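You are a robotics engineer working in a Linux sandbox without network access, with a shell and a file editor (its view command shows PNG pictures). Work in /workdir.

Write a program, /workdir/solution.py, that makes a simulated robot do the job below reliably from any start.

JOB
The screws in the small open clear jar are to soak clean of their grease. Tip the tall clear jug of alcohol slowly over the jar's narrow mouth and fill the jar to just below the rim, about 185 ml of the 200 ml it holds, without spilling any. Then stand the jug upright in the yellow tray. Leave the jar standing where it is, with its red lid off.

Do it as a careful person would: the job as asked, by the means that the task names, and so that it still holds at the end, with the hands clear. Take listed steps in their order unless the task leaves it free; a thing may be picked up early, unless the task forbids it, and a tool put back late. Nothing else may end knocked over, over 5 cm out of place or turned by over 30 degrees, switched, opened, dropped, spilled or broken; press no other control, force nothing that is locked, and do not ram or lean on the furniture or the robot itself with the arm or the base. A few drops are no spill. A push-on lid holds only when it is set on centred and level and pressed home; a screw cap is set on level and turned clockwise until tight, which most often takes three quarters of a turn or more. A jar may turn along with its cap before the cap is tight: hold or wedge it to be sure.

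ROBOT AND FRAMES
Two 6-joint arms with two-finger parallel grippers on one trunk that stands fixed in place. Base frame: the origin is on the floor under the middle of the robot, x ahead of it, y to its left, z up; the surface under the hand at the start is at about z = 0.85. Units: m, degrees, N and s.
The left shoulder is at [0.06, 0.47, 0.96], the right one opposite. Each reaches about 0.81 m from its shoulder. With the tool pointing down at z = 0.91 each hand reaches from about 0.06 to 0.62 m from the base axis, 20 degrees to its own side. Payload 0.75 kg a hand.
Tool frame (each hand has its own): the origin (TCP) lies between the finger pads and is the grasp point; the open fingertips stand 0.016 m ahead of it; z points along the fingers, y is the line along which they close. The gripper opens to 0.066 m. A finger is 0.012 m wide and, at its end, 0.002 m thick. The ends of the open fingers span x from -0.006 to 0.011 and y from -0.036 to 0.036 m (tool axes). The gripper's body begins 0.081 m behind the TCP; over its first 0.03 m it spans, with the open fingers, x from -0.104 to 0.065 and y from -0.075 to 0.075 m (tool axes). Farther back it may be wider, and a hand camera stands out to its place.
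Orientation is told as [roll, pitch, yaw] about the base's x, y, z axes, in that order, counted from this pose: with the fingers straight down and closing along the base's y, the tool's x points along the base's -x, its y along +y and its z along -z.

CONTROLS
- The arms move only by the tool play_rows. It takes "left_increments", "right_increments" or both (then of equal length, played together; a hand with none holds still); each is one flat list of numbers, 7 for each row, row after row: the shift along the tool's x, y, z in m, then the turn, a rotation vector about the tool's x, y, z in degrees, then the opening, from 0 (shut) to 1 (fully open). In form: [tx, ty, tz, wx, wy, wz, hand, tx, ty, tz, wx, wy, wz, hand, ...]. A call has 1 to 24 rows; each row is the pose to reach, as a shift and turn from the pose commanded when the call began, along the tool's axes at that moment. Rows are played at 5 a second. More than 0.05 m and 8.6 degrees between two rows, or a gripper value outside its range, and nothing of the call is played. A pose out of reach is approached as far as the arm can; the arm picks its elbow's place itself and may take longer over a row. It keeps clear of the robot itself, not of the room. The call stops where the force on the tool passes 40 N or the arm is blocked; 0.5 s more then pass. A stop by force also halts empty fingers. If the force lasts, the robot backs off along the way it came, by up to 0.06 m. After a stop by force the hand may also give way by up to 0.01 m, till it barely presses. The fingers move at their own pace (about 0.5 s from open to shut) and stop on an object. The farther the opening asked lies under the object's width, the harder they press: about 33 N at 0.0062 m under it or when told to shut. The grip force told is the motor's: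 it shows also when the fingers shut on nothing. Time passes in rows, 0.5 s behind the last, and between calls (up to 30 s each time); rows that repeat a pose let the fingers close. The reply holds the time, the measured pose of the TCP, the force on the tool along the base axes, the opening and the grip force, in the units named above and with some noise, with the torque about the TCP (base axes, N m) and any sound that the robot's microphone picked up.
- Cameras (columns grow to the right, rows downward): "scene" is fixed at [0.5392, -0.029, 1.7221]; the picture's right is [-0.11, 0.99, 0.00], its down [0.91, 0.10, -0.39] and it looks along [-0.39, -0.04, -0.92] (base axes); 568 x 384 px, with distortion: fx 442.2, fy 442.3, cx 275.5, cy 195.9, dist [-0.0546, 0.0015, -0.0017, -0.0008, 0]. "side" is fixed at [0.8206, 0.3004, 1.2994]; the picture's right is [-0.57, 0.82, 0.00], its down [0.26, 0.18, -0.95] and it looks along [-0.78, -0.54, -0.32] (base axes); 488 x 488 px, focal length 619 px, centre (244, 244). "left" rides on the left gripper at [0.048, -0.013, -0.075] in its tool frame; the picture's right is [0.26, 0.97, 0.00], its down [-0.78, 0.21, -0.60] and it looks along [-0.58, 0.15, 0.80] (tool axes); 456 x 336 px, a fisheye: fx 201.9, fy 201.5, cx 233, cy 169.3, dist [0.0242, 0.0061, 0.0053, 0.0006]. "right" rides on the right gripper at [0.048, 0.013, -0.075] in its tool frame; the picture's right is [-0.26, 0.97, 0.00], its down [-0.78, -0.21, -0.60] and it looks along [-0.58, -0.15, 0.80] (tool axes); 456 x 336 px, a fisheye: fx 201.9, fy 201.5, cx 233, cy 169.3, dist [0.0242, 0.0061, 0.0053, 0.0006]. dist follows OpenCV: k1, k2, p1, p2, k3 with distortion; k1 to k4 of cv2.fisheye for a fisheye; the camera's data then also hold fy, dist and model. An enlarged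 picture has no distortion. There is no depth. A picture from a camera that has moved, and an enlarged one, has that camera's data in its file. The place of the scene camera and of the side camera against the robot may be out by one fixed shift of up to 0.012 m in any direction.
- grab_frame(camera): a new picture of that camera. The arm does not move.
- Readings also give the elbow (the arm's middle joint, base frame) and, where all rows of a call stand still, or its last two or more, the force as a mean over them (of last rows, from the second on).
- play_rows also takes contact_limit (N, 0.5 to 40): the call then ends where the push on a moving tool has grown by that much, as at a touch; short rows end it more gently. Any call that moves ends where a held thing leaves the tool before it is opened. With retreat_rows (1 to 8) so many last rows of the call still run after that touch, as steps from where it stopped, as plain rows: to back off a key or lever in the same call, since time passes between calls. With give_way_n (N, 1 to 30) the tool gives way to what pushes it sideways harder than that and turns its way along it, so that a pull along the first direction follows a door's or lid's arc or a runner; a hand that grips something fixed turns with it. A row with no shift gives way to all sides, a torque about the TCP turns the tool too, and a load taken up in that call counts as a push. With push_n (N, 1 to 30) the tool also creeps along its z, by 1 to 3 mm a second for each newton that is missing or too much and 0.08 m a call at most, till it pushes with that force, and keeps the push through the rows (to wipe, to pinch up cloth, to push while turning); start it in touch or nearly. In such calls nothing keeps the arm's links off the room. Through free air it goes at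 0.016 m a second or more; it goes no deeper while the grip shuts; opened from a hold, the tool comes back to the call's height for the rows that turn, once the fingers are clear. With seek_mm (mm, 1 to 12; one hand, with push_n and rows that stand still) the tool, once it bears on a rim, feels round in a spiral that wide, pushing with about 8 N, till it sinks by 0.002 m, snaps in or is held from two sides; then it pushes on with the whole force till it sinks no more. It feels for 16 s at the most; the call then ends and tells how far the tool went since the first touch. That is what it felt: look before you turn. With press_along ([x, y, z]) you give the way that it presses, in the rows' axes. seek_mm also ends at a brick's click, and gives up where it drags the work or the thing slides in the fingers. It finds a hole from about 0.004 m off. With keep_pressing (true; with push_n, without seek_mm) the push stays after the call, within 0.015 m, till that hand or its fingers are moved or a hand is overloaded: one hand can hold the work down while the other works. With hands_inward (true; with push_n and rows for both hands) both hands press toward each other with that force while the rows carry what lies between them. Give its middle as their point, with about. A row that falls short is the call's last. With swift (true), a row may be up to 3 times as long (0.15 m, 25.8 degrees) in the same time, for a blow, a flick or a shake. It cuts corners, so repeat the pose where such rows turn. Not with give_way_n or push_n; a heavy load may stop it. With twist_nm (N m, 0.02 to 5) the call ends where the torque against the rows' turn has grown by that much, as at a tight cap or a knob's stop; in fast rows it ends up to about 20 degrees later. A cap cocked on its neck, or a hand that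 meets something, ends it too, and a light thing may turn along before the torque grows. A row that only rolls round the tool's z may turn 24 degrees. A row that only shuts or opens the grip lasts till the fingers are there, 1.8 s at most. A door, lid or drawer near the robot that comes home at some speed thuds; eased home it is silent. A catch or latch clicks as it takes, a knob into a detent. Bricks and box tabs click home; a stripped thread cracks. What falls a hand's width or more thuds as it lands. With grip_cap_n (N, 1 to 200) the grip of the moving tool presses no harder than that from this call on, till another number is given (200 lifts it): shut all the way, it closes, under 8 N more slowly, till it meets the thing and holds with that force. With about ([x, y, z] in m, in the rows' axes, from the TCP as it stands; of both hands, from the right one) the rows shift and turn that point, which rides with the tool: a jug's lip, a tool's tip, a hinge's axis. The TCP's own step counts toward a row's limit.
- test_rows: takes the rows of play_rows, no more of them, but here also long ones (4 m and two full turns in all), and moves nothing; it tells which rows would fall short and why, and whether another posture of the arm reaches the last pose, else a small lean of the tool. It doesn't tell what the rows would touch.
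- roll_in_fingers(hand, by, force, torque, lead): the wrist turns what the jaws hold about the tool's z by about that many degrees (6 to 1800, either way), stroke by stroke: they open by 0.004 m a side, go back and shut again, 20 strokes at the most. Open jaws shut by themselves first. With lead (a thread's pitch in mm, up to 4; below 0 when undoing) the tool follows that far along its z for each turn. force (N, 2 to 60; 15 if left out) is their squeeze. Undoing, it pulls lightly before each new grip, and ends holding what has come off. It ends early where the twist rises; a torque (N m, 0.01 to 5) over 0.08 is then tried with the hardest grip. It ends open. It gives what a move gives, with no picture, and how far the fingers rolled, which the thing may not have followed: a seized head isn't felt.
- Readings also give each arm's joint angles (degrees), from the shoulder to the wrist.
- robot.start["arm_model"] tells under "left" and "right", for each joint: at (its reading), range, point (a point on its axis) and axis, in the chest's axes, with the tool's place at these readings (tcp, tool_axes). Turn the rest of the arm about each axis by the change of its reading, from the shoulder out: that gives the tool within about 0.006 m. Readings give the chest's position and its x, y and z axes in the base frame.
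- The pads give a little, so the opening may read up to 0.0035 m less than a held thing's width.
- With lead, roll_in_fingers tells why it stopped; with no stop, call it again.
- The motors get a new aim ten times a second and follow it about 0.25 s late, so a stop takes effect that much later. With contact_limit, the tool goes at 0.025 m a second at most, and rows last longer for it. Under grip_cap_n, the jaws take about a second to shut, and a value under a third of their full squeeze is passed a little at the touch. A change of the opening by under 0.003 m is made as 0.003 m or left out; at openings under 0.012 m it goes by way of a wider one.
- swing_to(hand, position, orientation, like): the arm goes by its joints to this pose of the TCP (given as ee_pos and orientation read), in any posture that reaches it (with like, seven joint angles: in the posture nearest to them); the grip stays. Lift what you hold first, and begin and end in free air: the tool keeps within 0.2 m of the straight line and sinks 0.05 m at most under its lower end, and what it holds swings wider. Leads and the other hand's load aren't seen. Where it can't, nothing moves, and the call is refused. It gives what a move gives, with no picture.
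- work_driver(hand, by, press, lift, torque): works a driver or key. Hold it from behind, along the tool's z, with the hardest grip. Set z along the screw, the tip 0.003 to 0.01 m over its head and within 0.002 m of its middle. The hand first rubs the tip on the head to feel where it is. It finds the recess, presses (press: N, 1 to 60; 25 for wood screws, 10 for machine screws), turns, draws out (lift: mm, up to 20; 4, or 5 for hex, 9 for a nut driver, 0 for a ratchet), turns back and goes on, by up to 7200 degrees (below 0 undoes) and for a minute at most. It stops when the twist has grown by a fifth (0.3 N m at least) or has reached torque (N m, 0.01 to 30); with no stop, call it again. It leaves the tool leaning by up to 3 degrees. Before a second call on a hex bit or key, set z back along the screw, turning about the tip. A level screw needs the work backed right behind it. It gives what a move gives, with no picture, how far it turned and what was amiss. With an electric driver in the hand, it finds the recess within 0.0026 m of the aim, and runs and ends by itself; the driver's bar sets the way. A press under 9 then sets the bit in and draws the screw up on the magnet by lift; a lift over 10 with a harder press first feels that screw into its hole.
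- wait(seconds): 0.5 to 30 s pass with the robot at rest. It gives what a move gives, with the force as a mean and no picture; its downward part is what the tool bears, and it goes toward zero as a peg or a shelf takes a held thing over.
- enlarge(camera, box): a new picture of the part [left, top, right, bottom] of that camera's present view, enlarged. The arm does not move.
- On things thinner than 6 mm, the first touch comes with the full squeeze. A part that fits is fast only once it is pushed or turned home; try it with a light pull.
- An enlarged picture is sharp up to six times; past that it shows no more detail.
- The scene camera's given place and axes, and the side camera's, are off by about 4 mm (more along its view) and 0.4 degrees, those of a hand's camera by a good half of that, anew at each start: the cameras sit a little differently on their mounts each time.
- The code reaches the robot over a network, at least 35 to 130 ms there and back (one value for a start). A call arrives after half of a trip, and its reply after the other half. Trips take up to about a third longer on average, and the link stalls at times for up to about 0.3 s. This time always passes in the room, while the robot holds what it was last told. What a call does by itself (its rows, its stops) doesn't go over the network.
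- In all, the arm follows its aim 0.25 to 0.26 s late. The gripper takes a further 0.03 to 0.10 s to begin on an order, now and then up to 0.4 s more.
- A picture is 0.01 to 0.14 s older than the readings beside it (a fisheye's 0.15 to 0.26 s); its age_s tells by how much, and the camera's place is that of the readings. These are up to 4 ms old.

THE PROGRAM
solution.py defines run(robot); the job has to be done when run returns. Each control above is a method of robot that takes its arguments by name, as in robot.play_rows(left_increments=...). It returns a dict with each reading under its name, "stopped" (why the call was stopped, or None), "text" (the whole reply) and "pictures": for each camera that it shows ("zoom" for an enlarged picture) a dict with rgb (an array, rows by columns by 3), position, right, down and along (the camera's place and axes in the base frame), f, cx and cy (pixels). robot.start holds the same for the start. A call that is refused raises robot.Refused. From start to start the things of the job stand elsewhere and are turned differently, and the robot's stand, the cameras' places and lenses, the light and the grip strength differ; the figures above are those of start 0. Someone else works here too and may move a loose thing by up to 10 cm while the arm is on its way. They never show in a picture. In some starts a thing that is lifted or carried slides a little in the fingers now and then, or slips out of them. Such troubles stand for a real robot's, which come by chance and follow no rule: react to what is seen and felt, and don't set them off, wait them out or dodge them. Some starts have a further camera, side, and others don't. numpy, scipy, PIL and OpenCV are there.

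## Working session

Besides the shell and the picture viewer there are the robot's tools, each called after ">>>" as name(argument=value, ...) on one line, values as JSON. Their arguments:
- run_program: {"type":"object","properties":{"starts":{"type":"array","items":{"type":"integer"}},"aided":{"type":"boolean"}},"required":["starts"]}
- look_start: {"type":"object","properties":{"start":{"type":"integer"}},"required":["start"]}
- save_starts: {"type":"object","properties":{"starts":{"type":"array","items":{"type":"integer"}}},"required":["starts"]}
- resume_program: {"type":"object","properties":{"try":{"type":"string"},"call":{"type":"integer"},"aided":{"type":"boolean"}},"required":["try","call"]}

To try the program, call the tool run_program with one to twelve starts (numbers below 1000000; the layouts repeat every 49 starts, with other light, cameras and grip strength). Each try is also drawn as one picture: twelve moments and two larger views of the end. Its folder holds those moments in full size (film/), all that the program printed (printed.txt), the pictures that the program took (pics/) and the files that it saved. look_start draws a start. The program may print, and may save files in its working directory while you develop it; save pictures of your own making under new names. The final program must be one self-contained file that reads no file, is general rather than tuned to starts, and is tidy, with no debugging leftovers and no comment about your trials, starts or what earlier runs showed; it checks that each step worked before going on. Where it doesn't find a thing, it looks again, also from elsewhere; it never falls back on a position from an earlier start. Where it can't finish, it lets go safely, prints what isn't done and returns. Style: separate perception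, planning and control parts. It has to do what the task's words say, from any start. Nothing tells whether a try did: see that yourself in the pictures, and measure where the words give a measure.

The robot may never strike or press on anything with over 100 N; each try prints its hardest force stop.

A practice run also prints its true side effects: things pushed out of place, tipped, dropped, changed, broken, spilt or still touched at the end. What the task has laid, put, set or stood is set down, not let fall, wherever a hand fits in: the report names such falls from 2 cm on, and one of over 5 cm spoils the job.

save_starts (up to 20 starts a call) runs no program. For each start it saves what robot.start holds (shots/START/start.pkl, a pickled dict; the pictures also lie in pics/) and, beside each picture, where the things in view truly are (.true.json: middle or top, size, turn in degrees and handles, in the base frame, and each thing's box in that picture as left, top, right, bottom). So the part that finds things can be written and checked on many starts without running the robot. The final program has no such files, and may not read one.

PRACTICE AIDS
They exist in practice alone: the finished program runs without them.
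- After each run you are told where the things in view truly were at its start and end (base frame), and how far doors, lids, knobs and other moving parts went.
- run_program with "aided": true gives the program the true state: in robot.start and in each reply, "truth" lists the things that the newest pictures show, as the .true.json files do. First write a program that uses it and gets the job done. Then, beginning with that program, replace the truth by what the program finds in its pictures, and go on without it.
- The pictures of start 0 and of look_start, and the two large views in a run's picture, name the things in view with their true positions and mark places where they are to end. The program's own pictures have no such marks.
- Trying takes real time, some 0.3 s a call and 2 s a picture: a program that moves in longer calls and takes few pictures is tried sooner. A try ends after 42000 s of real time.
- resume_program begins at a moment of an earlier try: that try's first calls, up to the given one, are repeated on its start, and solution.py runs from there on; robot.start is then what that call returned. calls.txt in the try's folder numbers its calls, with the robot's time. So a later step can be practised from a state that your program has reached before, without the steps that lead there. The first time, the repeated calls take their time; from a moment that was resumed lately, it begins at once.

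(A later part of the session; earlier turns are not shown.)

>>> run_program(starts=[102,494,9,4,2,25,3,12,0,20,1,21], aided=true)

```text
start 102: the program ran to its end; ended at 98 s after 89 calls; force stops 0; side effects: none; picture: runs/011_start102/film.png
truly, at the start (base frame, m): alcohol jug middle [0.425, -0.221, 0.91], turned -38.0 degrees; screw jar middle [0.405, -0.068, 0.891], turned -16.0 degrees; kitting tray floor top [0.275, -0.118, 0.853], turned -90.0 degrees; hub bearing middle [0.56, 0.36, 0.875], slid to 0.0 (shut 0.0, open 0.006); kitting tray middle [0.275, -0.118, 0.865], turned -90.0 degrees; cable lug middle [0.562, 0.555, 0.856], turned -78.0 degrees; wheel hub middle [0.56, 0.36, 0.861], turned -90.0 degrees; lid middle [0.35, 0.25, 0.857], turned -90.0 degrees; cable lug middle [0.55, 0.63, 0.856], turned -90.0 degrees; power bank middle [0.55, -0.27, 0.86], turned 10.0 degrees; hub bearing middle [0.58, 0.275, 0.875], slid to 0.0 (shut 0.0, open 0.006); wheel hub middle [0.58, 0.275, 0.861], turned -90.0 degrees; power bank middle [0.56, -0.12, 0.86], turned -10.0 degrees; crimper ram middle [0.78, 0.42, 1.014], slid to -0.0 (shut 0.0, open 0.047); battery drawer middle [0.39, -0.321, 0.743], slid to 0.0 (shut 0.0, open 0.32); crimper lever middle [0.806, 0.377, 1.125], turned to -0.0 degrees (shut 0.0, open 75.0)
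truly, at the end (base frame, m): alcohol jug middle [0.269, -0.113, 0.914], turned -15.0 degrees; screw jar middle [0.405, -0.068, 0.891], turned -16.0 degrees; kitting tray floor top [0.275, -0.118, 0.853], turned -90.0 degrees; lid middle [0.35, 0.25, 0.857], turned -90.0 degrees; hub bearing middle [0.56, 0.36, 0.875], slid to 0.0 (shut 0.0, open 0.006)
truly, parts that move: hub bearing slides from 0 (shut) to 6 (open) mm: 0 at the start, 0 to 0 on the way, 0 at the end; crimper ram slides from 0 (shut) to 47 (open) mm: -0 at the start, -0 to -0 on the way, -0 at the end; battery drawer slides from 0 (shut) to 320 (open) mm: 0 at the start, 0 to 0 on the way, 0 at the end; crimper lever turns from 0 (shut) to 75 (open) degrees: -0 at the start, -0 to -0 on the way, -0 at the end; wheel drawer slides from 0 (shut) to 320 (open) mm: 0 at the start, 0 to 0 on the way, 0 at the end; load stand ram slides from 0 (shut) to 60 (open) mm: -0 at the start, -0 to -0 on the way, -0 at the end; load stand zero button slides from 0 (shut) to 3 (open) mm: -0 at the start, -0 to -0 on the way, -0 at the end; load stand lever turns from 0 (shut) to 75 (open) degrees: -0 at the start, -0 to -0 on the way, -0 at the end
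Done: the jar holds about 184 ml and the jug stands in the tray.

start 494: the program ran to its end; ended at 97 s after 84 calls; force stops 0; side effects: none; picture: runs/011_start494/film.png
truly, at the start (base frame, m): alcohol jug middle [0.425, -0.221, 0.91], turned -38.0 degrees; screw jar middle [0.405, -0.068, 0.891], turned -16.0 degrees; kitting tray floor top [0.275, -0.118, 0.853], turned -90.0 degrees; hub bearing middle [0.56, 0.36, 0.875], slid to 0.0 (shut 0.0, open 0.006); kitting tray middle [0.275, -0.118, 0.865], turned -90.0 degrees; cable lug middle [0.562, 0.555, 0.856], turned -78.0 degrees; wheel hub middle [0.56, 0.36, 0.861], turned -90.0 degrees; lid middle [0.35, 0.25, 0.857], turned -90.0 degrees; cable lug middle [0.55, 0.63, 0.856], turned -90.0 degrees; hub bearing middle [0.58, 0.275, 0.875], slid to 0.0 (shut 0.0, open 0.006); power bank middle [0.55, -0.27, 0.86], turned 10.0 degrees; wheel hub middle [0.58, 0.275, 0.861], turned -90.0 degrees; crimper ram middle [0.78, 0.42, 1.014], slid to -0.0 (shut 0.0, open 0.047); battery drawer middle [0.39, -0.321, 0.743], slid to 0.0 (shut 0.0, open 0.32); power bank middle [0.56, -0.12, 0.86], turned -10.0 degrees; crimper lever middle [0.806, 0.377, 1.125], turned to -0.0 degrees (shut 0.0, open 75.0)
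truly, at the end (base frame, m): alcohol jug middle [0.266, -0.108, 0.914], turned -16.0 degrees; screw jar middle [0.405, -0.068, 0.891], turned -16.0 degrees; kitting tray floor top [0.275, -0.118, 0.853], turned -90.0 degrees; lid middle [0.35, 0.25, 0.857], turned -90.0 degrees; hub bearing middle [0.56, 0.36, 0.875], slid to 0.0 (shut 0.0, open 0.006)
truly, parts that move: hub bearing slides from 0 (shut) to 6 (open) mm: 0 at the start, 0 to 0 on the way, 0 at the end; crimper ram slides from 0 (shut) to 47 (open) mm: -0 at the start, -0 to -0 on the way, -0 at the end; battery drawer slides from 0 (shut) to 320 (open) mm: 0 at the start, 0 to 0 on the way, 0 at the end; crimper lever turns from 0 (shut) to 75 (open) degrees: -0 at the start, -0 to -0 on the way, -0 at the end; wheel drawer slides from 0 (shut) to 320 (open) mm: 0 at the start, 0 to 0 on the way, 0 at the end; load stand ram slides from 0 (shut) to 60 (open) mm: -0 at the start, -0 to -0 on the way, -0 at the end; load stand zero button slides from 0 (shut) to 3 (open) mm: -0 at the start, -0 to -0 on the way, -0 at the end; frame drawer slides from 0 (shut) to 320 (open) mm: 0 at the start, 0 to 0 on the way, 0 at the end
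Done: the jar holds about 186 ml and the jug stands in the tray.

start 9: the program ran to its end; ended at 98 s after 85 calls; force stops 0; side effects: none; picture: runs/011_start9/film.png
truly, at the start (base frame, m): alcohol jug middle [0.438, -0.329, 0.91], turned 31.0 degrees; screw jar middle [0.42, -0.069, 0.891], turned 77.0 degrees; kitting tray floor top [0.287, -0.263, 0.853], turned -96.0 degrees; hub bearing middle [0.56, 0.36, 0.875], slid to 0.0 (shut 0.0, open 0.006); kitting tray middle [0.287, -0.263, 0.865], turned -96.0 degrees; cable lug middle [0.562, 0.555, 0.856], turned -78.0 degrees; wheel hub middle [0.56, 0.36, 0.861], turned -90.0 degrees; lid middle [0.35, 0.25, 0.857], turned -90.0 degrees; cable lug middle [0.55, 0.63, 0.856], turned -90.0 degrees; hub bearing middle [0.58, 0.275, 0.875], slid to 0.0 (shut 0.0, open 0.006); power bank middle [0.55, -0.27, 0.86], turned 10.0 degrees; wheel hub middle [0.58, 0.275, 0.861], turned -90.0 degrees; crimper ram middle [0.78, 0.42, 1.014], slid to -0.0 (shut 0.0, open 0.047); battery drawer middle [0.39, -0.321, 0.743], slid to 0.0 (shut 0.0, open 0.32); crimper lever middle [0.806, 0.377, 1.125], turned to -0.0 degrees (shut 0.0, open 75.0)
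truly, at the end (base frame, m): alcohol jug middle [0.287, -0.258, 0.914], turned 50.0 degrees; screw jar middle [0.42, -0.069, 0.891], turned 77.0 degrees; kitting tray floor top [0.287, -0.263, 0.853], turned -96.0 degrees; kitting tray middle [0.287, -0.263, 0.865], turned -96.0 degrees; lid middle [0.35, 0.25, 0.857], turned -90.0 degrees; hub bearing middle [0.56, 0.36, 0.875], slid to 0.0 (shut 0.0, open 0.006)
truly, parts that move: hub bearing slides from 0 (shut) to 6 (open) mm: 0 at the start, 0 to 0 on the way, 0 at the end; crimper ram slides from 0 (shut) to 47 (open) mm: -0 at the start, -0 to -0 on the way, -0 at the end; battery drawer slides from 0 (shut) to 320 (open) mm: 0 at the start, 0 to 0 on the way, 0 at the end; crimper lever turns from 0 (shut) to 75 (open) degrees: -0 at the start, -0 to -0 on the way, -0 at the end; wheel drawer slides from 0 (shut) to 320 (open) mm: 0 at the start, 0 to 0 on the way, 0 at the end; load stand ram slides from 0 (shut) to 60 (open) mm: -0 at the start, -0 to -0 on the way, -0 at the end; load stand lever turns from 0 (shut) to 75 (open) degrees: -0 at the start, -0 to -0 on the way, -0 at the end; load stand zero button slides from 0 (shut) to 3 (open) mm: -0 at the start, -0 to -0 on the way, -0 at the end
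Done: the jar holds about 184 ml and the jug stands in the tray.

start 4: the program ran to its end; ended at 93 s after 84 calls; force stops 0; side effects: none; picture: runs/011_start4/film.png
truly, at the start (base frame, m): alcohol jug middle [0.425, -0.221, 0.91], turned -38.0 degrees; screw jar middle [0.405, -0.068, 0.891], turned -16.0 degrees; kitting tray floor top [0.275, -0.118, 0.853], turned -90.0 degrees; hub bearing middle [0.56, 0.36, 0.875], slid to 0.0 (shut 0.0, open 0.006); cable lug middle [0.562, 0.555, 0.856], turned -78.0 degrees; wheel hub middle [0.56, 0.36, 0.861], turned -90.0 degrees; lid middle [0.35, 0.25, 0.857], turned -90.0 degrees; power bank middle [0.55, -0.27, 0.86], turned 10.0 degrees; cable lug middle [0.55, 0.63, 0.856], turned -90.0 degrees; hub bearing middle [0.58, 0.275, 0.875], slid to 0.0 (shut 0.0, open 0.006); wheel hub middle [0.58, 0.275, 0.861], turned -90.0 degrees; crimper ram middle [0.78, 0.42, 1.014], slid to -0.0 (shut 0.0, open 0.047); battery drawer middle [0.39, -0.321, 0.743], slid to 0.0 (shut 0.0, open 0.32); kitting tray middle [0.275, -0.118, 0.865], turned -90.0 degrees; crimper lever middle [0.806, 0.377, 1.125], turned to -0.0 degrees (shut 0.0, open 75.0); power bank middle [0.56, -0.12, 0.86], turned -10.0 degrees
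truly, at the end (base frame, m): alcohol jug middle [0.274, -0.113, 0.914], turned -13.0 degrees; screw jar middle [0.405, -0.068, 0.891], turned -16.0 degrees; kitting tray floor top [0.275, -0.118, 0.853], turned -90.0 degrees; lid middle [0.35, 0.25, 0.857], turned -90.0 degrees; hub bearing middle [0.56, 0.36, 0.875], slid to 0.0 (shut 0.0, open 0.006)
truly, parts that move: hub bearing slides from 0 (shut) to 6 (open) mm: 0 at the start, 0 to 0 on the way, 0 at the end; crimper ram slides from 0 (shut) to 47 (open) mm: -0 at the start, -0 to -0 on the way, -0 at the end; battery drawer slides from 0 (shut) to 320 (open) mm: 0 at the start, 0 to 0 on the way, 0 at the end; crimper lever turns from 0 (shut) to 75 (open) degrees: -0 at the start, -0 to -0 on the way, -0 at the end; wheel drawer slides from 0 (shut) to 320 (open) mm: 0 at the start, 0 to 0 on the way, 0 at the end; load stand ram slides from 0 (shut) to 60 (open) mm: -0 at the start, -0 to -0 on the way, -0 at the end; load stand zero button slides from 0 (shut) to 3 (open) mm: -0 at the start, -0 to -0 on the way, -0 at the end; load stand lever turns from 0 (shut) to 75 (open) degrees: -0 at the start, -0 to -0 on the way, -0 at the end
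Done: the jar holds about 184 ml and the jug stands in the tray.

start 2: the program ran to its end; ended at 65 s after 56 calls; force stops 5, the hardest at 40 N; side effects: alcohol jug is still touched; picture: runs/011_start2/film.png
truly, at the start (base frame, m): alcohol jug middle [0.454, -0.27, 0.91], turned -97.0 degrees; screw jar middle [0.455, 0.001, 0.891], turned -141.0 degrees; kitting tray floor top [0.325, -0.133, 0.853], turned -90.0 degrees; kitting tray middle [0.325, -0.133, 0.865], turned -90.0 degrees; lid middle [0.4, 0.3, 0.857], turned -90.0 degrees; hub bearing middle [0.61, 0.41, 0.875], slid to 0.0 (shut 0.0, open 0.006); wheel hub middle [0.61, 0.41, 0.861], turned -90.0 degrees; hub bearing middle [0.63, 0.325, 0.875], slid to 0.0 (shut 0.0, open 0.006); cable lug middle [0.612, 0.605, 0.856], turned -78.0 degrees; wheel hub middle [0.63, 0.325, 0.861], turned -90.0 degrees; cable lug middle [0.6, 0.68, 0.856], turned -90.0 degrees; power bank middle [0.6, -0.22, 0.86], turned 10.0 degrees; battery drawer middle [0.44, -0.271, 0.743], slid to 0.0 (shut 0.0, open 0.32)
truly, at the end (base frame, m): alcohol jug middle [0.35, 0.036, 0.931], turned -35.0 degrees; screw jar middle [0.456, -0.002, 0.891], turned -140.0 degrees; kitting tray floor top [0.325, -0.133, 0.853], turned -90.0 degrees; kitting tray middle [0.325, -0.133, 0.865], turned -90.0 degrees; lid middle [0.4, 0.3, 0.857], turned -90.0 degrees; test cube middle [0.6, 0.15, 0.865], turned -80.0 degrees; test cube middle [0.63, 0.08, 0.865], turned -105.0 degrees; power bank middle [0.61, -0.07, 0.86], turned -10.0 degrees; power bank middle [0.6, -0.22, 0.86], turned 10.0 degrees; battery drawer middle [0.44, -0.271, 0.743], slid to 0.0 (shut 0.0, open 0.32); hub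 bearing middle [0.63, 0.325, 0.875], slid to 0.0 (shut 0.0, open 0.006); wheel hub middle [0.63, 0.325, 0.861], turned -90.0 degrees
truly, parts that move: hub bearing slides from 0 (shut) to 6 (open) mm: 0 at the start, 0 to 0 on the way, 0 at the end; battery drawer slides from 0 (shut) to 320 (open) mm: 0 at the start, 0 to 0 on the way, 0 at the end; wheel drawer slides from 0 (shut) to 320 (open) mm: 0 at the start, 0 to 0 on the way, 0 at the end; load stand ram slides from 0 (shut) to 60 (open) mm: -0 at the start, -0 to -0 on the way, -0 at the end; load stand zero button slides from 0 (shut) to 3 (open) mm: -0 at the start, -0 to -0 on the way, -0 at the end; frame drawer slides from 0 (shut) to 320 (open) mm: 0 at the start, 0 to 0 on the way, 0 at the end; arbor press ram slides from 0 (shut) to 60 (open) mm: -0 at the start, -0 to -0 on the way, -0 at the end; arbor press lever turns from 0 (shut) to 75 (open) degrees: -0 at the start, -0 to -0 on the way, -0 at the end
Pouring from another direction, because the right arm was stopped (stopped in row 12 (right hand): the force on the tool passed its limit at 40 N (the readings are from after the stop); the commanded pose is now the measured one)
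A step failed, because the right arm was stopped (stopped in row 3 (right hand): the force on the tool passed its limit at 40 N (the readings are from after the stop); the commanded pose is now the measured one)
The hands are not yet free, because the right arm was stopped (stopped in row 17 (right hand): the force on the tool passed its limit at 40 N (the readings are from after the stop); the commanded pose is now the measured one)
The hands are not yet free, because the right arm was stopped (stopped in row 4 (right hand): the force on the tool passed its limit at 40 N (the readings are from after the stop); the commanded pose is now the measured one)
The hands are not yet free, because the right arm was stopped (stopped in row 4 (right hand): the force on the tool passed its limit at 40 N (the readings are from after the stop); the commanded pose is now the measured one)
Not done: the jar is not full, it holds about 0 ml.
Not done: the jug is not seen standing in the tray.

start 25: the program ran to its end; ended at 104 s after 84 calls; force stops 0; side effects: spilled 20 ml or g; spilled 20 ml, and the words allow no drop; something was spilt; picture: runs/011_start25/film.png
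truly, at the start (base frame, m): alcohol jug middle [0.442, -0.126, 0.91], turned 124.0 degrees; screw jar middle [0.436, 0.044, 0.891], turned -151.0 degrees; kitting tray floor top [0.275, 0.011, 0.853], turned -90.0 degrees; kitting tray middle [0.275, 0.011, 0.865], turned -90.0 degrees; lid middle [0.35, 0.25, 0.857], turned -90.0 degrees; test cube middle [0.55, 0.1, 0.865], turned -80.0 degrees; power bank middle [0.56, -0.12, 0.86], turned -10.0 degrees; power bank middle [0.55, -0.27, 0.86], turned 10.0 degrees; test cube middle [0.58, 0.03, 0.865], turned -105.0 degrees; hub bearing middle [0.58, 0.275, 0.875], slid to 0.0 (shut 0.0, open 0.006)
truly, at the end (base frame, m): alcohol jug middle [0.281, 0.017, 0.914], turned 154.0 degrees; screw jar middle [0.436, 0.044, 0.891], turned -151.0 degrees; kitting tray floor top [0.277, 0.014, 0.853], turned -90.0 degrees; lid middle [0.35, 0.25, 0.857], turned -90.0 degrees; hub bearing middle [0.56, 0.36, 0.875], slid to 0.0 (shut 0.0, open 0.006)
truly, parts that move: hub bearing slides from 0 (shut) to 6 (open) mm: 0 at the start, 0 to 0 on the way, 0 at the end; battery drawer slides from 0 (shut) to 320 (open) mm: 0 at the start, 0 to 0 on the way, 0 at the end; load stand ram slides from 0 (shut) to 60 (open) mm: -0 at the start, -0 to -0 on the way, -0 at the end; load stand zero button slides from 0 (shut) to 3 (open) mm: -0 at the start, -0 to -0 on the way, -0 at the end; wheel drawer slides from 0 (shut) to 320 (open) mm: 0 at the start, 0 to 0 on the way, 0 at the end; load stand lever turns from 0 (shut) to 75 (open) degrees: -0 at the start, -0 to -0 on the way, -0 at the end; arbor press ram slides from 0 (shut) to 60 (open) mm: -0 at the start, -0 to -0 on the way, -0 at the end; crimper ram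 slides from 0 (shut) to 47 (open) mm: -0 at the start, -0 to -0 on the way, -0 at the end
Done: the jar holds about 200 ml and the jug stands in the tray.

start 3: the program ran to its end; ended at 151 s after 118 calls; force stops 0; side effects: none; picture: runs/011_start3/film.png
truly, at the start (base frame, m): alcohol jug middle [0.423, -0.183, 0.91], turned 179.0 degrees; screw jar middle [0.468, 0.099, 0.891], turned 122.0 degrees; kitting tray floor top [0.281, -0.109, 0.853], turned 95.0 degrees; kitting tray middle [0.281, -0.109, 0.865], turned 95.0 degrees; lid middle [0.35, 0.25, 0.857], turned -90.0 degrees; power bank middle [0.55, -0.27, 0.86], turned 10.0 degrees; power bank middle [0.56, -0.12, 0.86], turned -10.0 degrees; test cube middle [0.55, 0.1, 0.865], turned -80.0 degrees; test cube middle [0.58, 0.03, 0.865], turned -105.0 degrees; battery drawer middle [0.39, -0.321, 0.743], slid to 0.0 (shut 0.0, open 0.32); hub bearing middle [0.58, 0.275, 0.875], slid to 0.0 (shut 0.0, open 0.006)
truly, at the end (base frame, m): alcohol jug middle [0.284, -0.088, 0.914], turned -125.0 degrees; screw jar middle [0.468, 0.099, 0.891], turned 122.0 degrees; kitting tray floor top [0.281, -0.11, 0.853], turned 95.0 degrees; lid middle [0.35, 0.25, 0.857], turned -90.0 degrees; hub bearing middle [0.56, 0.36, 0.875], slid to 0.0 (shut 0.0, open 0.006); cable lug middle [0.562, 0.555, 0.856], turned -78.0 degrees
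truly, parts that move: battery drawer slides from 0 (shut) to 320 (open) mm: 0 at the start, 0 to 0 on the way, 0 at the end; hub bearing slides from 0 (shut) to 6 (open) mm: 0 at the start, 0 to 0 on the way, 0 at the end; load stand ram slides from 0 (shut) to 60 (open) mm: -0 at the start, -0 to -0 on the way, -0 at the end; wheel drawer slides from 0 (shut) to 320 (open) mm: 0 at the start, 0 to 0 on the way, 0 at the end; load stand zero button slides from 0 (shut) to 3 (open) mm: -0 at the start, -0 to -0 on the way, -0 at the end; load stand lever turns from 0 (shut) to 75 (open) degrees: -0 at the start, -0 to -0 on the way, -0 at the end; arbor press ram slides from 0 (shut) to 60 (open) mm: -0 at the start, -0 to -0 on the way, -0 at the end; crimper lever turns from 0 (shut) to 75 (open) degrees: -0 at the start, -0 to -0 on the way, -0 at the end
Done: the jar holds about 179 ml and the jug stands in the tray.

start 12: the program ran to its end; ended at 152 s after 123 calls; force stops 0; side effects: none; picture: runs/011_start12/film.png
truly, at the start (base frame, m): alcohol jug middle [0.343, -0.074, 0.91], turned 72.0 degrees; screw jar middle [0.454, 0.209, 0.891], turned -146.0 degrees; kitting tray floor top [0.295, 0.122, 0.853], turned -92.0 degrees; lid middle [0.35, 0.3, 0.857], turned -90.0 degrees; kitting tray middle [0.295, 0.122, 0.865], turned -92.0 degrees; test cube middle [0.55, 0.15, 0.865], turned -80.0 degrees; hub bearing middle [0.58, 0.325, 0.875], slid to 0.0 (shut 0.0, open 0.006); wheel hub middle [0.58, 0.325, 0.861], turned -90.0 degrees; hub bearing middle [0.56, 0.41, 0.875], slid to 0.0 (shut 0.0, open 0.006); test cube middle [0.58, 0.08, 0.865], turned -105.0 degrees; wheel hub middle [0.56, 0.41, 0.861], turned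 -90.0 degrees
truly, at the end (base frame, m): alcohol jug middle [0.287, 0.125, 0.914], turned 167.0 degrees; screw jar middle [0.454, 0.209, 0.891], turned -146.0 degrees; kitting tray floor top [0.295, 0.122, 0.853], turned -92.0 degrees; lid middle [0.35, 0.3, 0.857], turned -90.0 degrees; hub bearing middle [0.56, 0.41, 0.875], slid to 0.0 (shut 0.0, open 0.006); wheel hub middle [0.56, 0.41, 0.861], turned -90.0 degrees
truly, parts that move: hub bearing slides from 0 (shut) to 6 (open) mm: 0 at the start, 0 to 0 on the way, 0 at the end; battery drawer slides from 0 (shut) to 320 (open) mm: 0 at the start, 0 to 0 on the way, 0 at the end; wheel drawer slides from 0 (shut) to 320 (open) mm: 0 at the start, 0 to 0 on the way, 0 at the end; load stand zero button slides from 0 (shut) to 3 (open) mm: -0 at the start, -0 to -0 on the way, -0 at the end; frame drawer slides from 0 (shut) to 320 (open) mm: 0 at the start, 0 to 0 on the way, 0 at the end; arbor press ram slides from 0 (shut) to 60 (open) mm: -0 at the start, -0 to -0 on the way, -0 at the end; load stand ram slides from 0 (shut) to 60 (open) mm: -0 at the start, -0 to -0 on the way, -0 at the end; arbor press lever turns from 0 (shut) to 75 (open) degrees: -0 at the start, -0 to -0 on the way, -0 at the end
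Done: the jar holds about 183 ml and the jug stands in the tray.

start 0: the program ran to its end; ended at 96 s after 82 calls; force stops 0; side effects: none; picture: runs/011_start0/film.png
truly, at the start (base frame, m): alcohol jug middle [0.435, -0.108, 0.91], turned 132.0 degrees; screw jar middle [0.347, 0.03, 0.891], turned -93.0 degrees; kitting tray floor top [0.275, -0.119, 0.853], turned -90.0 degrees; kitting tray middle [0.275, -0.119, 0.865], turned -90.0 degrees; lid middle [0.35, 0.25, 0.857], turned -90.0 degrees; test cube middle [0.55, 0.1, 0.865], turned -80.0 degrees; power bank middle [0.55, -0.27, 0.86], turned 10.0 degrees; test cube middle [0.58, 0.03, 0.865], turned -105.0 degrees; power bank middle [0.56, -0.12, 0.86], turned -10.0 degrees; battery drawer middle [0.39, -0.321, 0.743], slid to 0.0 (shut 0.0, open 0.32); hub bearing middle [0.58, 0.275, 0.875], slid to 0.0 (shut 0.0, open 0.006)
truly, at the end (base frame, m): alcohol jug middle [0.273, -0.126, 0.914], turned 152.0 degrees; screw jar middle [0.347, 0.029, 0.891], turned -93.0 degrees; kitting tray floor top [0.275, -0.119, 0.853], turned -90.0 degrees; lid middle [0.35, 0.25, 0.857], turned -90.0 degrees
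truly, parts that move: battery drawer slides from 0 (shut) to 320 (open) mm: 0 at the start, 0 to 0 on the way, 0 at the end; hub bearing slides from 0 (shut) to 6 (open) mm: 0 at the start, 0 to 0 on the way, 0 at the end; load stand zero button slides from 0 (shut) to 3 (open) mm: -0 at the start, -0 to -0 on the way, -0 at the end; load stand ram slides from 0 (shut) to 60 (open) mm: -0 at the start, -0 to -0 on the way, -0 at the end; wheel drawer slides from 0 (shut) to 320 (open) mm: 0 at the start, 0 to 0 on the way, 0 at the end; arbor press ram slides from 0 (shut) to 60 (open) mm: -0 at the start, -0 to -0 on the way, -0 at the end; load stand lever turns from 0 (shut) to 75 (open) degrees: -0 at the start, -0 to -0 on the way, -0 at the end; arbor press lever turns from 0 (shut) to 75 (open) degrees: -0 at the start, -0 to -0 on the way, -0 at the end
Done: the jar holds about 189 ml and the jug stands in the tray.

start 20: the program ran to its end; ended at 94 s after 80 calls; force stops 0; side effects: none; picture: runs/011_start20/film.png
truly, at the start (base frame, m): alcohol jug middle [0.422, -0.208, 0.91], turned -109.0 degrees; screw jar middle [0.396, 0.015, 0.891], turned 92.0 degrees; kitting tray floor top [0.275, -0.126, 0.853], turned -90.0 degrees; kitting tray middle [0.275, -0.126, 0.865], turned -90.0 degrees; hub bearing middle [0.56, 0.36, 0.875], slid to 0.0 (shut 0.0, open 0.006); cable lug middle [0.562, 0.555, 0.856], turned -78.0 degrees; wheel hub middle [0.56, 0.36, 0.861], turned -90.0 degrees; lid middle [0.35, 0.25, 0.857], turned -90.0 degrees; cable lug middle [0.55, 0.63, 0.856], turned -90.0 degrees; hub bearing middle [0.58, 0.275, 0.875], slid to 0.0 (shut 0.0, open 0.006); wheel hub middle [0.58, 0.275, 0.861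], turned -90.0 degrees; power bank middle [0.55, -0.27, 0.86], turned 10.0 degrees; power bank middle [0.56, -0.12, 0.86], turned -10.0 degrees; crimper ram middle [0.78, 0.42, 1.014], slid to -0.0 (shut 0.0, open 0.047); crimper lever middle [0.806, 0.377, 1.125], turned to -0.0 degrees (shut 0.0, open 75.0); battery drawer middle [0.39, -0.321, 0.743], slid to 0.0 (shut 0.0, open 0.32)
truly, at the end (base frame, m): alcohol jug middle [0.271, -0.122, 0.914], turned -78.0 degrees; screw jar middle [0.396, 0.015, 0.891], turned 92.0 degrees; kitting tray floor top [0.275, -0.126, 0.853], turned -90.0 degrees; lid middle [0.35, 0.25, 0.857], turned -90.0 degrees; hub bearing middle [0.56, 0.36, 0.875], slid to 0.0 (shut 0.0, open 0.006)
truly, parts that move: hub bearing slides from 0 (shut) to 6 (open) mm: 0 at the start, 0 to 0 on the way, 0 at the end; crimper ram slides from 0 (shut) to 47 (open) mm: -0 at the start, -0 to -0 on the way, -0 at the end; crimper lever turns from 0 (shut) to 75 (open) degrees: -0 at the start, -0 to -0 on the way, -0 at the end; battery drawer slides from 0 (shut) to 320 (open) mm: 0 at the start, 0 to 0 on the way, 0 at the end; wheel drawer slides from 0 (shut) to 320 (open) mm: 0 at the start, 0 to 0 on the way, 0 at the end; load stand ram slides from 0 (shut) to 60 (open) mm: -0 at the start, -0 to -0 on the way, -0 at the end; load stand zero button slides from 0 (shut) to 3 (open) mm: -0 at the start, -0 to -0 on the way, -0 at the end; load stand lever turns from 0 (shut) to 75 (open) degrees: -0 at the start, -0 to -0 on the way, -0 at the end
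Done: the jar holds about 179 ml and the jug stands in the tray.

start 1: the program ran to its end; ended at 149 s after 116 calls; force stops 0; side effects: none; picture: runs/011_start1/film.png
truly, at the start (base frame, m): alcohol jug middle [0.422, -0.201, 0.91], turned -5.0 degrees; screw jar middle [0.498, 0.016, 0.891], turned 158.0 degrees; kitting tray floor top [0.35, 0.047, 0.853], turned 88.0 degrees; kitting tray middle [0.35, 0.047, 0.865], turned 88.0 degrees; lid middle [0.35, 0.25, 0.857], turned -90.0 degrees; test cube middle [0.55, 0.1, 0.865], turned -80.0 degrees; power bank middle [0.56, -0.12, 0.86], turned -10.0 degrees; test cube middle [0.58, 0.03, 0.865], turned -105.0 degrees; power bank middle [0.55, -0.27, 0.86], turned 10.0 degrees; hub bearing middle [0.58, 0.275, 0.875], slid to 0.0 (shut 0.0, open 0.006)
truly, at the end (base frame, m): alcohol jug middle [0.349, 0.046, 0.914], turned 32.0 degrees; screw jar middle [0.498, 0.016, 0.891], turned 158.0 degrees; kitting tray floor top [0.35, 0.047, 0.853], turned 88.0 degrees; lid middle [0.35, 0.25, 0.857], turned -90.0 degrees; hub bearing middle [0.56, 0.36, 0.875], slid to 0.0 (shut 0.0, open 0.006)
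truly, parts that move: hub bearing slides from 0 (shut) to 6 (open) mm: 0 at the start, 0 to 0 on the way, 0 at the end; battery drawer slides from 0 (shut) to 320 (open) mm: 0 at the start, 0 to 0 on the way, 0 at the end; wheel drawer slides from 0 (shut) to 320 (open) mm: 0 at the start, 0 to 0 on the way, 0 at the end; load stand ram slides from 0 (shut) to 60 (open) mm: -0 at the start, -0 to -0 on the way, -0 at the end; load stand zero button slides from 0 (shut) to 3 (open) mm: -0 at the start, -0 to -0 on the way, -0 at the end; load stand lever turns from 0 (shut) to 75 (open) degrees: -0 at the start, -0 to -0 on the way, -0 at the end; frame drawer slides from 0 (shut) to 320 (open) mm: 0 at the start, 0 to 0 on the way, 0 at the end; arbor press ram slides from 0 (shut) to 60 (open) mm: -0 at the start, -0 to -0 on the way, -0 at the end
Done: the jar holds about 180 ml and the jug stands in the tray.

start 21: the program ran to its end; ended at 103 s after 86 calls; force stops 0; side effects: none; picture: runs/011_start21/film.png
truly, at the start (base frame, m): alcohol jug middle [0.489, -0.188, 0.91], turned -79.0 degrees; screw jar middle [0.491, -0.014, 0.891], turned 122.0 degrees; kitting tray floor top [0.351, 0.007, 0.853], turned -88.0 degrees; kitting tray middle [0.351, 0.007, 0.865], turned -88.0 degrees; lid middle [0.4, 0.2, 0.857], turned -90.0 degrees; power bank middle [0.61, -0.17, 0.86], turned -10.0 degrees; test cube middle [0.6, 0.05, 0.865], turned -80.0 degrees; power bank middle [0.6, -0.32, 0.86], turned 10.0 degrees
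truly, at the end (base frame, m): alcohol jug middle [0.364, 0.01, 0.914], turned -56.0 degrees; screw jar middle [0.491, -0.015, 0.891], turned 122.0 degrees; kitting tray floor top [0.351, 0.007, 0.853], turned -88.0 degrees; lid middle [0.4, 0.2, 0.857], turned -90.0 degrees
truly, parts that move: battery drawer slides from 0 (shut) to 320 (open) mm: 0 at the start, 0 to 0 on the way, 0 at the end; load stand ram slides from 0 (shut) to 60 (open) mm: -0 at the start, -0 to -0 on the way, -0 at the end; load stand zero button slides from 0 (shut) to 3 (open) mm: -0 at the start, -0 to -0 on the way, -0 at the end; load stand lever turns from 0 (shut) to 75 (open) degrees: -0 at the start, -0 to -0 on the way, -0 at the end; wheel drawer slides from 0 (shut) to 320 (open) mm: 0 at the start, 0 to 0 on the way, 0 at the end; arbor press ram slides from 0 (shut) to 60 (open) mm: -0 at the start, -0 to -0 on the way, -0 at the end; hub bearing slides from 0 (shut) to 6 (open) mm: 0 at the start, 0 to 0 on the way, 0 at the end; arbor press lever turns from 0 (shut) to 75 (open) degrees: -0 at the start, -0 to -0 on the way, -0 at the end
Done: the jar holds about 185 ml and the jug stands in the tray.
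```

```bash
cd /workdir; cut -c1-210 runs/011_start2/log.txt
```

```text
  2.2 #1 follow left n 8 err [-5.2  0.5  3.2] 1.3 ease 14 z 1.1535 (0.01s)
  5.3 #2 follow right n 13 err [-4.5 -0.6  2.4] 1.2 ease 14 z 1.1527 (0.01s)
  5.3 #5 find_tray [ 325.7 -129.6  880.8] share 1.00  (0.39s)
  5.3 #7 survey jug [ 454.3 -267.3  970. ] jar [457.2   2.4 917. ] tray [ 325.7 -129.6  880.8] (1.26s)
  5.3 #7 plan_leg right lean 30 pours True tray True cost 2.2 (1.03s)
 11.7 #8 follow right n 16 err [-1.6  6.1 -4.4] 0.6 ease 15 z 1.0161 (0.01s)
 11.7 #9 fit_jug [ 1.2 -7.9 -4.4] lean 2.8 q 0.68 (0.26s)
 11.7 #9 jug_surface 52.0 V 284 score 0.36 (0.01s)
 13.6 #10 follow right n 5 err [-1.8 -0.  -0.9] 0.6 ease 36 z 0.9888 (0.01s)
 13.6 #11 fit_jug [1.2 0.7 0.4] lean 0.2 q 0.63 (0.10s)
 13.6 #11 jug_surface 53.5 V 277 score 0.56 (0.01s)
 13.6 #11 reach_for offset [ 2.3 -7.1 -3.9] up [-0.0039  0.0501  0.9987] V 277 (0.43s)
 16.0 #12 follow right n 8 err [2.3 1.1 1.5] 0.6 ease 26 z 0.9406 (0.01s)
 16.0 #13 fit_jug [-0.3  1.8 -0.1] lean 0.6 q 0.47 (0.09s)
 17.3 #14 follow right n 2 err [-1.5 -0.2 -0.3] 0.3 ease 27 z 0.9389 (0.01s)
 17.3 #15 fit_jug [-0.5  0.5  0.9] lean 0.3 q 0.54 (0.09s)
 20.2 #18 search_held_jug [-8.1  2.4 -0.2] q 0.52 (0.16s)
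 20.2 #18 track centre [  0.4 -34.4 -28.7] axis [-0.48  -0.009 -0.877] depth 25.3 q 0.52 gap 0.0095 tilt 1.3 2 (0.19s)
 22.4 #19 follow right n 7 err [-3.6  0.7 -7.1] 1.3 ease 28 z 0.9655 (0.01s)
 22.4 #20 track centre [ -1.9 -38.1 -24.7] axis [-0.405 -0.029 -0.914] depth 24.4 q 0.55 gap 0.0065 tilt 4.0 5 (0.04s)
 23.5 #21 follow right n 2 err [-0.7  0.2 -0.3] 0.1 ease 34 z 0.9689 (0.01s)
 23.5 #22 track centre [ -0.9 -38.6 -23.8] axis [-0.338 -0.03  -0.941] depth 23.9 q 0.55 gap 0.0059 tilt 8.2 9 (0.03s)
 23.5 #23 track centre [ -0.9 -38.6 -23.8] axis [-0.338 -0.029 -0.941] depth 23.8 q 0.55 gap 0.0059 tilt 8.2 9 (0.04s)
 29.5 #26 follow right n 23 err [ 0.2  0.8 -1.2] 0.8 ease 14 z 1.0722 (0.02s)
 29.5 #27 track centre [ -0.9 -38.8 -23.7] axis [-0.268 -0.016 -0.963] depth 23.7 q 0.55 gap 0.005 tilt 27.4 27 (0.04s)
 33.4 #28 follow left n 16 err [ 3.8 -3.2 -5.2] 0.7 ease 14 z 1.1105 (0.01s)
 37.2 #29 follow left n 16 err [ 0.1  0.3 -2.8] 0.5 ease 23 z 1.0082 (0.01s)
 37.2 #32 take_places yaw -50.0 brim 54.0 seen [-10.3  -7.  -19.5] [-0.0682 -0.0342  0.9971] eye 127 0.28 (0.52s)
 39.9 #33 follow right n 7 err [ 3.2 -1.8 -1.8] 0.6 ease 2 z 1.0141 (0.03s)
 39.9 #34 track centre [ -5.6 -35.3 -26. ] axis [-0.246  0.085 -0.966] depth 23.5 q 0.52 gap 0.0044 tilt 38.9 38 (0.04s)
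 39.9 #35 track centre [ -5.6 -35.2 -26. ] axis [-0.245  0.085 -0.966] depth 23.5 q 0.52 gap 0.0044 tilt 38.9 38 (0.04s)
 39.9 #37 measure 1 exp [  7.8   4.3  58.3  38.9] obs [ 16.0   5.9  54.5  38.4] -> [ 16.0   5.8  54.5  38.5] gap 4.7 hand - above 5.7 (0.21s)
 43.1 #38 follow SETBACK the right arm was stopped (stopped in row 12 (right hand): the force on the tool passed its limit at 40 N (the readings are from after the stop); the commanded pose is now the measured 
 43.1 #39 track centre [ -5.6 -35.2 -26.1] axis [-0.244  0.085 -0.966] depth 23.6 q 0.51 gap 0.0044 tilt 43.1 42 (0.03s)
 43.1 #39 tilt after 42.7
 44.7 #40 follow SETBACK the right arm was stopped (stopped in row 3 (right hand): the force on the tool passed its limit at 40 N (the readings are from after the stop); the commanded pose is now the measured o
 48.5 #41 follow left n 16 err [-4.1  2.2  6.5] 0.4 ease 23 z 1.1178 (0.07s)
 52.3 #42 follow left n 16 err [-3.  -1.6  2.6] 0.9 ease 14 z 1.1529 (0.01s)
 52.3 #43 track centre [ -5.1 -35.1 -27.1] axis [-0.239  0.088 -0.967] depth 24.3 q 0.50 gap 0.0044 tilt 41.2 40 (0.03s)
 56.6 #44 follow SETBACK the right arm was stopped (stopped in row 17 (right hand): the force on the tool passed its limit at 40 N (the readings are from after the stop); the commanded pose is now the measured 
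 56.6 #45 track centre [ -4.5 -36.4 -25. ] axis [-0.232  0.059 -0.971] depth 23.2 q 0.53 gap 0.0042 tilt 12.9 12 (0.03s)
 58.0 #46 follow right n 4 err [ 0.   0.2 -9.3] 0.9 ease 4 z 0.9676 (0.01s)
 58.0 #47 track centre [ -4.1 -36.8 -24.7] axis [-0.227  0.049 -0.973] depth 23.2 q 0.54 gap 0.0042 tilt 13.8 13 (0.03s)
 59.1 #48 follow right n 2 err [0.4 0.3 0.4] 0.1 ease 3 z 0.9782 (0.00s)
 59.1 #49 track centre [ -4.2 -36.8 -24.6] axis [-0.227  0.049 -0.973] depth 23.1 q 0.54 gap 0.0042 tilt 13.9 13 (0.03s)
 60.9 #50 follow SETBACK the right arm was stopped (stopped in row 4 (right hand): the force on the tool passed its limit at 40 N (the readings are from after the stop); the commanded pose is now the measured o
 60.9 #51 track centre [ -4.2 -36.8 -24.7] axis [-0.227  0.05  -0.973] depth 23.1 q 0.55 gap 0.0042 tilt 11.9 11 (0.03s)
 61.9 #52 follow right n 2 err [ 0.8  0.1 -8.2] 1.1 ease 4 z 0.9678 (0.00s)
 61.9 #53 track centre [ -4.1 -36.9 -24.5] axis [-0.227  0.047 -0.973] depth 23.1 q 0.54 gap 0.0042 tilt 12.6 12 (0.03s)
 63.0 #54 follow right n 2 err [ 0.5 -0.1 -0.4] 0.1 ease 3 z 0.9763 (0.00s)
 63.0 #55 track centre [ -4.2 -36.9 -24.6] axis [-0.227  0.048 -0.973] depth 23.1 q 0.54 gap 0.0042 tilt 12.5 12 (0.03s)
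 64.7 #56 follow SETBACK the right arm was stopped (stopped in row 4 (right hand): the force on the tool passed its limit at 40 N (the readings are from after the stop); the commanded pose is now the measured o
 64.7 #56 end real 954
```

```bash
cd /workdir; for r in runs/011_*; do echo $r; grep -E "plan_portion|jar_content|tilt after|end real" $r/log.txt | cut -c1-140; done
```

```text
runs/011_start0
 48.8 #45 plan_portion V 291 brim 52.3 start 50.4 peak 69.7 rows 24 amount 120 (0.00s)
 54.5 #50 jar_content expected 120 seen 119 level -23.5 clear 0.26 (0.08s)
 54.5 #52 plan_portion V 171 brim 64.1 start 58.7 peak 75.9 rows 20 amount 65 (0.00s)
 60.2 #57 jar_content expected 184 seen 189 level 8.5 clear 0.35 (0.07s)
 60.2 #58 tilt after 64.8
 94.9 #82 end real 4739
runs/011_start1
 98.0 #78 plan_portion V 239 brim 57.8 start 56.7 peak 74.7 rows 23 amount 120 (0.00s)
103.6 #83 jar_content expected 120 seen 126 level -21.0 clear 0.28 (0.07s)
103.6 #85 plan_portion V 119 brim 69.3 start 64.3 peak 80.8 rows 19 amount 58 (0.00s)
109.0 #90 jar_content expected 184 seen 180 level 3.5 clear 0.26 (0.08s)
109.0 #91 tilt after 69.8
146.9 #116 end real 2508
runs/011_start102
 46.8 #49 plan_portion V 301 brim 51.2 start 49.3 peak 68.8 rows 24 amount 120 (0.00s)
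 53.0 #54 jar_content expected 120 seen 125 level -21.5 clear 0.31 (0.07s)
 53.0 #56 plan_portion V 181 brim 63.2 start 57.7 peak 74.3 rows 19 amount 59 (0.00s)
 58.5 #61 jar_content expected 184 seen 184 level 5.5 clear 0.39 (0.07s)
 58.5 #62 tilt after 63.4
 96.5 #89 end real 4837
runs/011_start12
 99.2 #84 plan_portion V 282 brim 53.4 start 51.2 peak 70.6 rows 24 amount 120 (0.00s)
105.0 #89 jar_content expected 120 seen 120 level -23.0 clear 0.34 (0.08s)
105.0 #91 plan_portion V 162 brim 65.0 start 59.4 peak 76.7 rows 20 amount 64 (0.00s)
110.6 #96 jar_content expected 184 seen 183 level 5.0 clear 0.37 (0.07s)
110.6 #97 tilt after 65.8
150.1 #123 end real 4833
runs/011_start2
 43.1 #39 tilt after 42.7
 64.7 #56 end real 954
runs/011_start20
 44.9 #43 plan_portion V 249 brim 56.9 start 54.7 peak 73.7 rows 24 amount 120 (0.00s)
 50.6 #48 jar_content expected 120 seen 86 level -34.5 clear 0.34 (0.08s)
 50.6 #50 plan_portion V 129 brim 68.3 start 60.2 peak 84.0 rows 24 amount 90 (0.00s)
 56.8 #55 jar_content expected 176 seen 179 level 2.5 clear 0.40 (0.06s)
 56.8 #56 tilt after 70.8
 92.0 #80 end real 4574
runs/011_start21
 50.2 #47 plan_portion V 249 brim 56.9 start 55.1 peak 73.7 rows 24 amount 120 (0.00s)
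 56.1 #52 jar_content expected 120 seen 123 level -22.0 clear 0.21 (0.07s)
 56.1 #54 plan_portion V 129 brim 68.3 start 63.0 peak 80.1 rows 19 amount 60 (0.00s)
 61.8 #59 jar_content expected 183 seen 185 level 6.5 clear 0.35 (0.07s)
 61.8 #60 tilt after 68.7
101.2 #86 end real 4609
runs/011_start25
 49.7 #45 plan_portion V 275 brim 54.2 start 51.3 peak 71.3 rows 24 amount 120 (0.00s)
 55.7 #50 jar_content expected 120 seen 92 level -32.5 clear 0.40 (0.07s)
 55.7 #52 plan_portion V 155 brim 65.7 start 56.7 peak 81.0 rows 24 amount 92 (0.00s)
 62.3 #57 jar_content expected 184 seen 200 level 15.5 clear 0.51 (0.08s)
 62.3 #58 tilt after 70.2
101.9 #84 end real 5024
runs/011_start3
 97.9 #80 plan_portion V 291 brim 52.3 start 50.3 peak 69.7 rows 24 amount 120 (0.00s)
104.0 #85 jar_content expected 120 seen 120 level -23.0 clear 0.56 (0.07s)
104.0 #87 plan_portion V 171 brim 64.1 start 59.2 peak 75.8 rows 19 amount 64 (0.00s)
109.8 #92 jar_content expected 184 seen 179 level 2.5 clear 0.61 (0.07s)
109.8 #93 tilt after 65.1
149.4 #118 end real 5074
runs/011_start4
 43.3 #45 plan_portion V 267 brim 55.0 start 52.6 peak 71.9 rows 24 amount 120 (0.00s)
 49.1 #50 jar_content expected 120 seen 126 level -21.0 clear 0.37 (0.07s)
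 49.1 #52 plan_portion V 147 brim 66.4 start 60.9 peak 77.6 rows 19 amount 58 (0.00s)
 54.4 #57 jar_content expected 184 seen 184 level 5.5 clear 0.39 (0.06s)
 54.4 #58 tilt after 66.5
 91.4 #84 end real 4674
runs/011_start494
 43.5 #43 plan_portion V 242 brim 57.6 start 55.5 peak 74.4 rows 24 amount 120 (0.00s)
 49.3 #48 jar_content expected 120 seen 122 level -22.5 clear 0.21 (0.08s)
 49.3 #50 plan_portion V 122 brim 69.1 start 63.6 peak 81.1 rows 20 amount 62 (0.00s)
 55.1 #55 jar_content expected 184 seen 186 level 7.0 clear 0.34 (0.08s)
 55.1 #56 tilt after 69.7
 95.0 #84 end real 4837
runs/011_start9
 47.9 #47 plan_portion V 286 brim 52.9 start 50.4 peak 70.2 rows 24 amount 120 (0.00s)
 54.0 #52 jar_content expected 120 seen 134 level -18.5 clear 0.23 (0.08s)
 54.0 #54 plan_portion V 166 brim 64.6 start 59.6 peak 74.8 rows 17 amount 50 (0.00s)
 59.4 #59 jar_content expected 184 seen 184 level 5.5 clear 0.31 (0.07s)
 59.4 #60 tilt after 63.4
 96.2 #85 end real 4639
```

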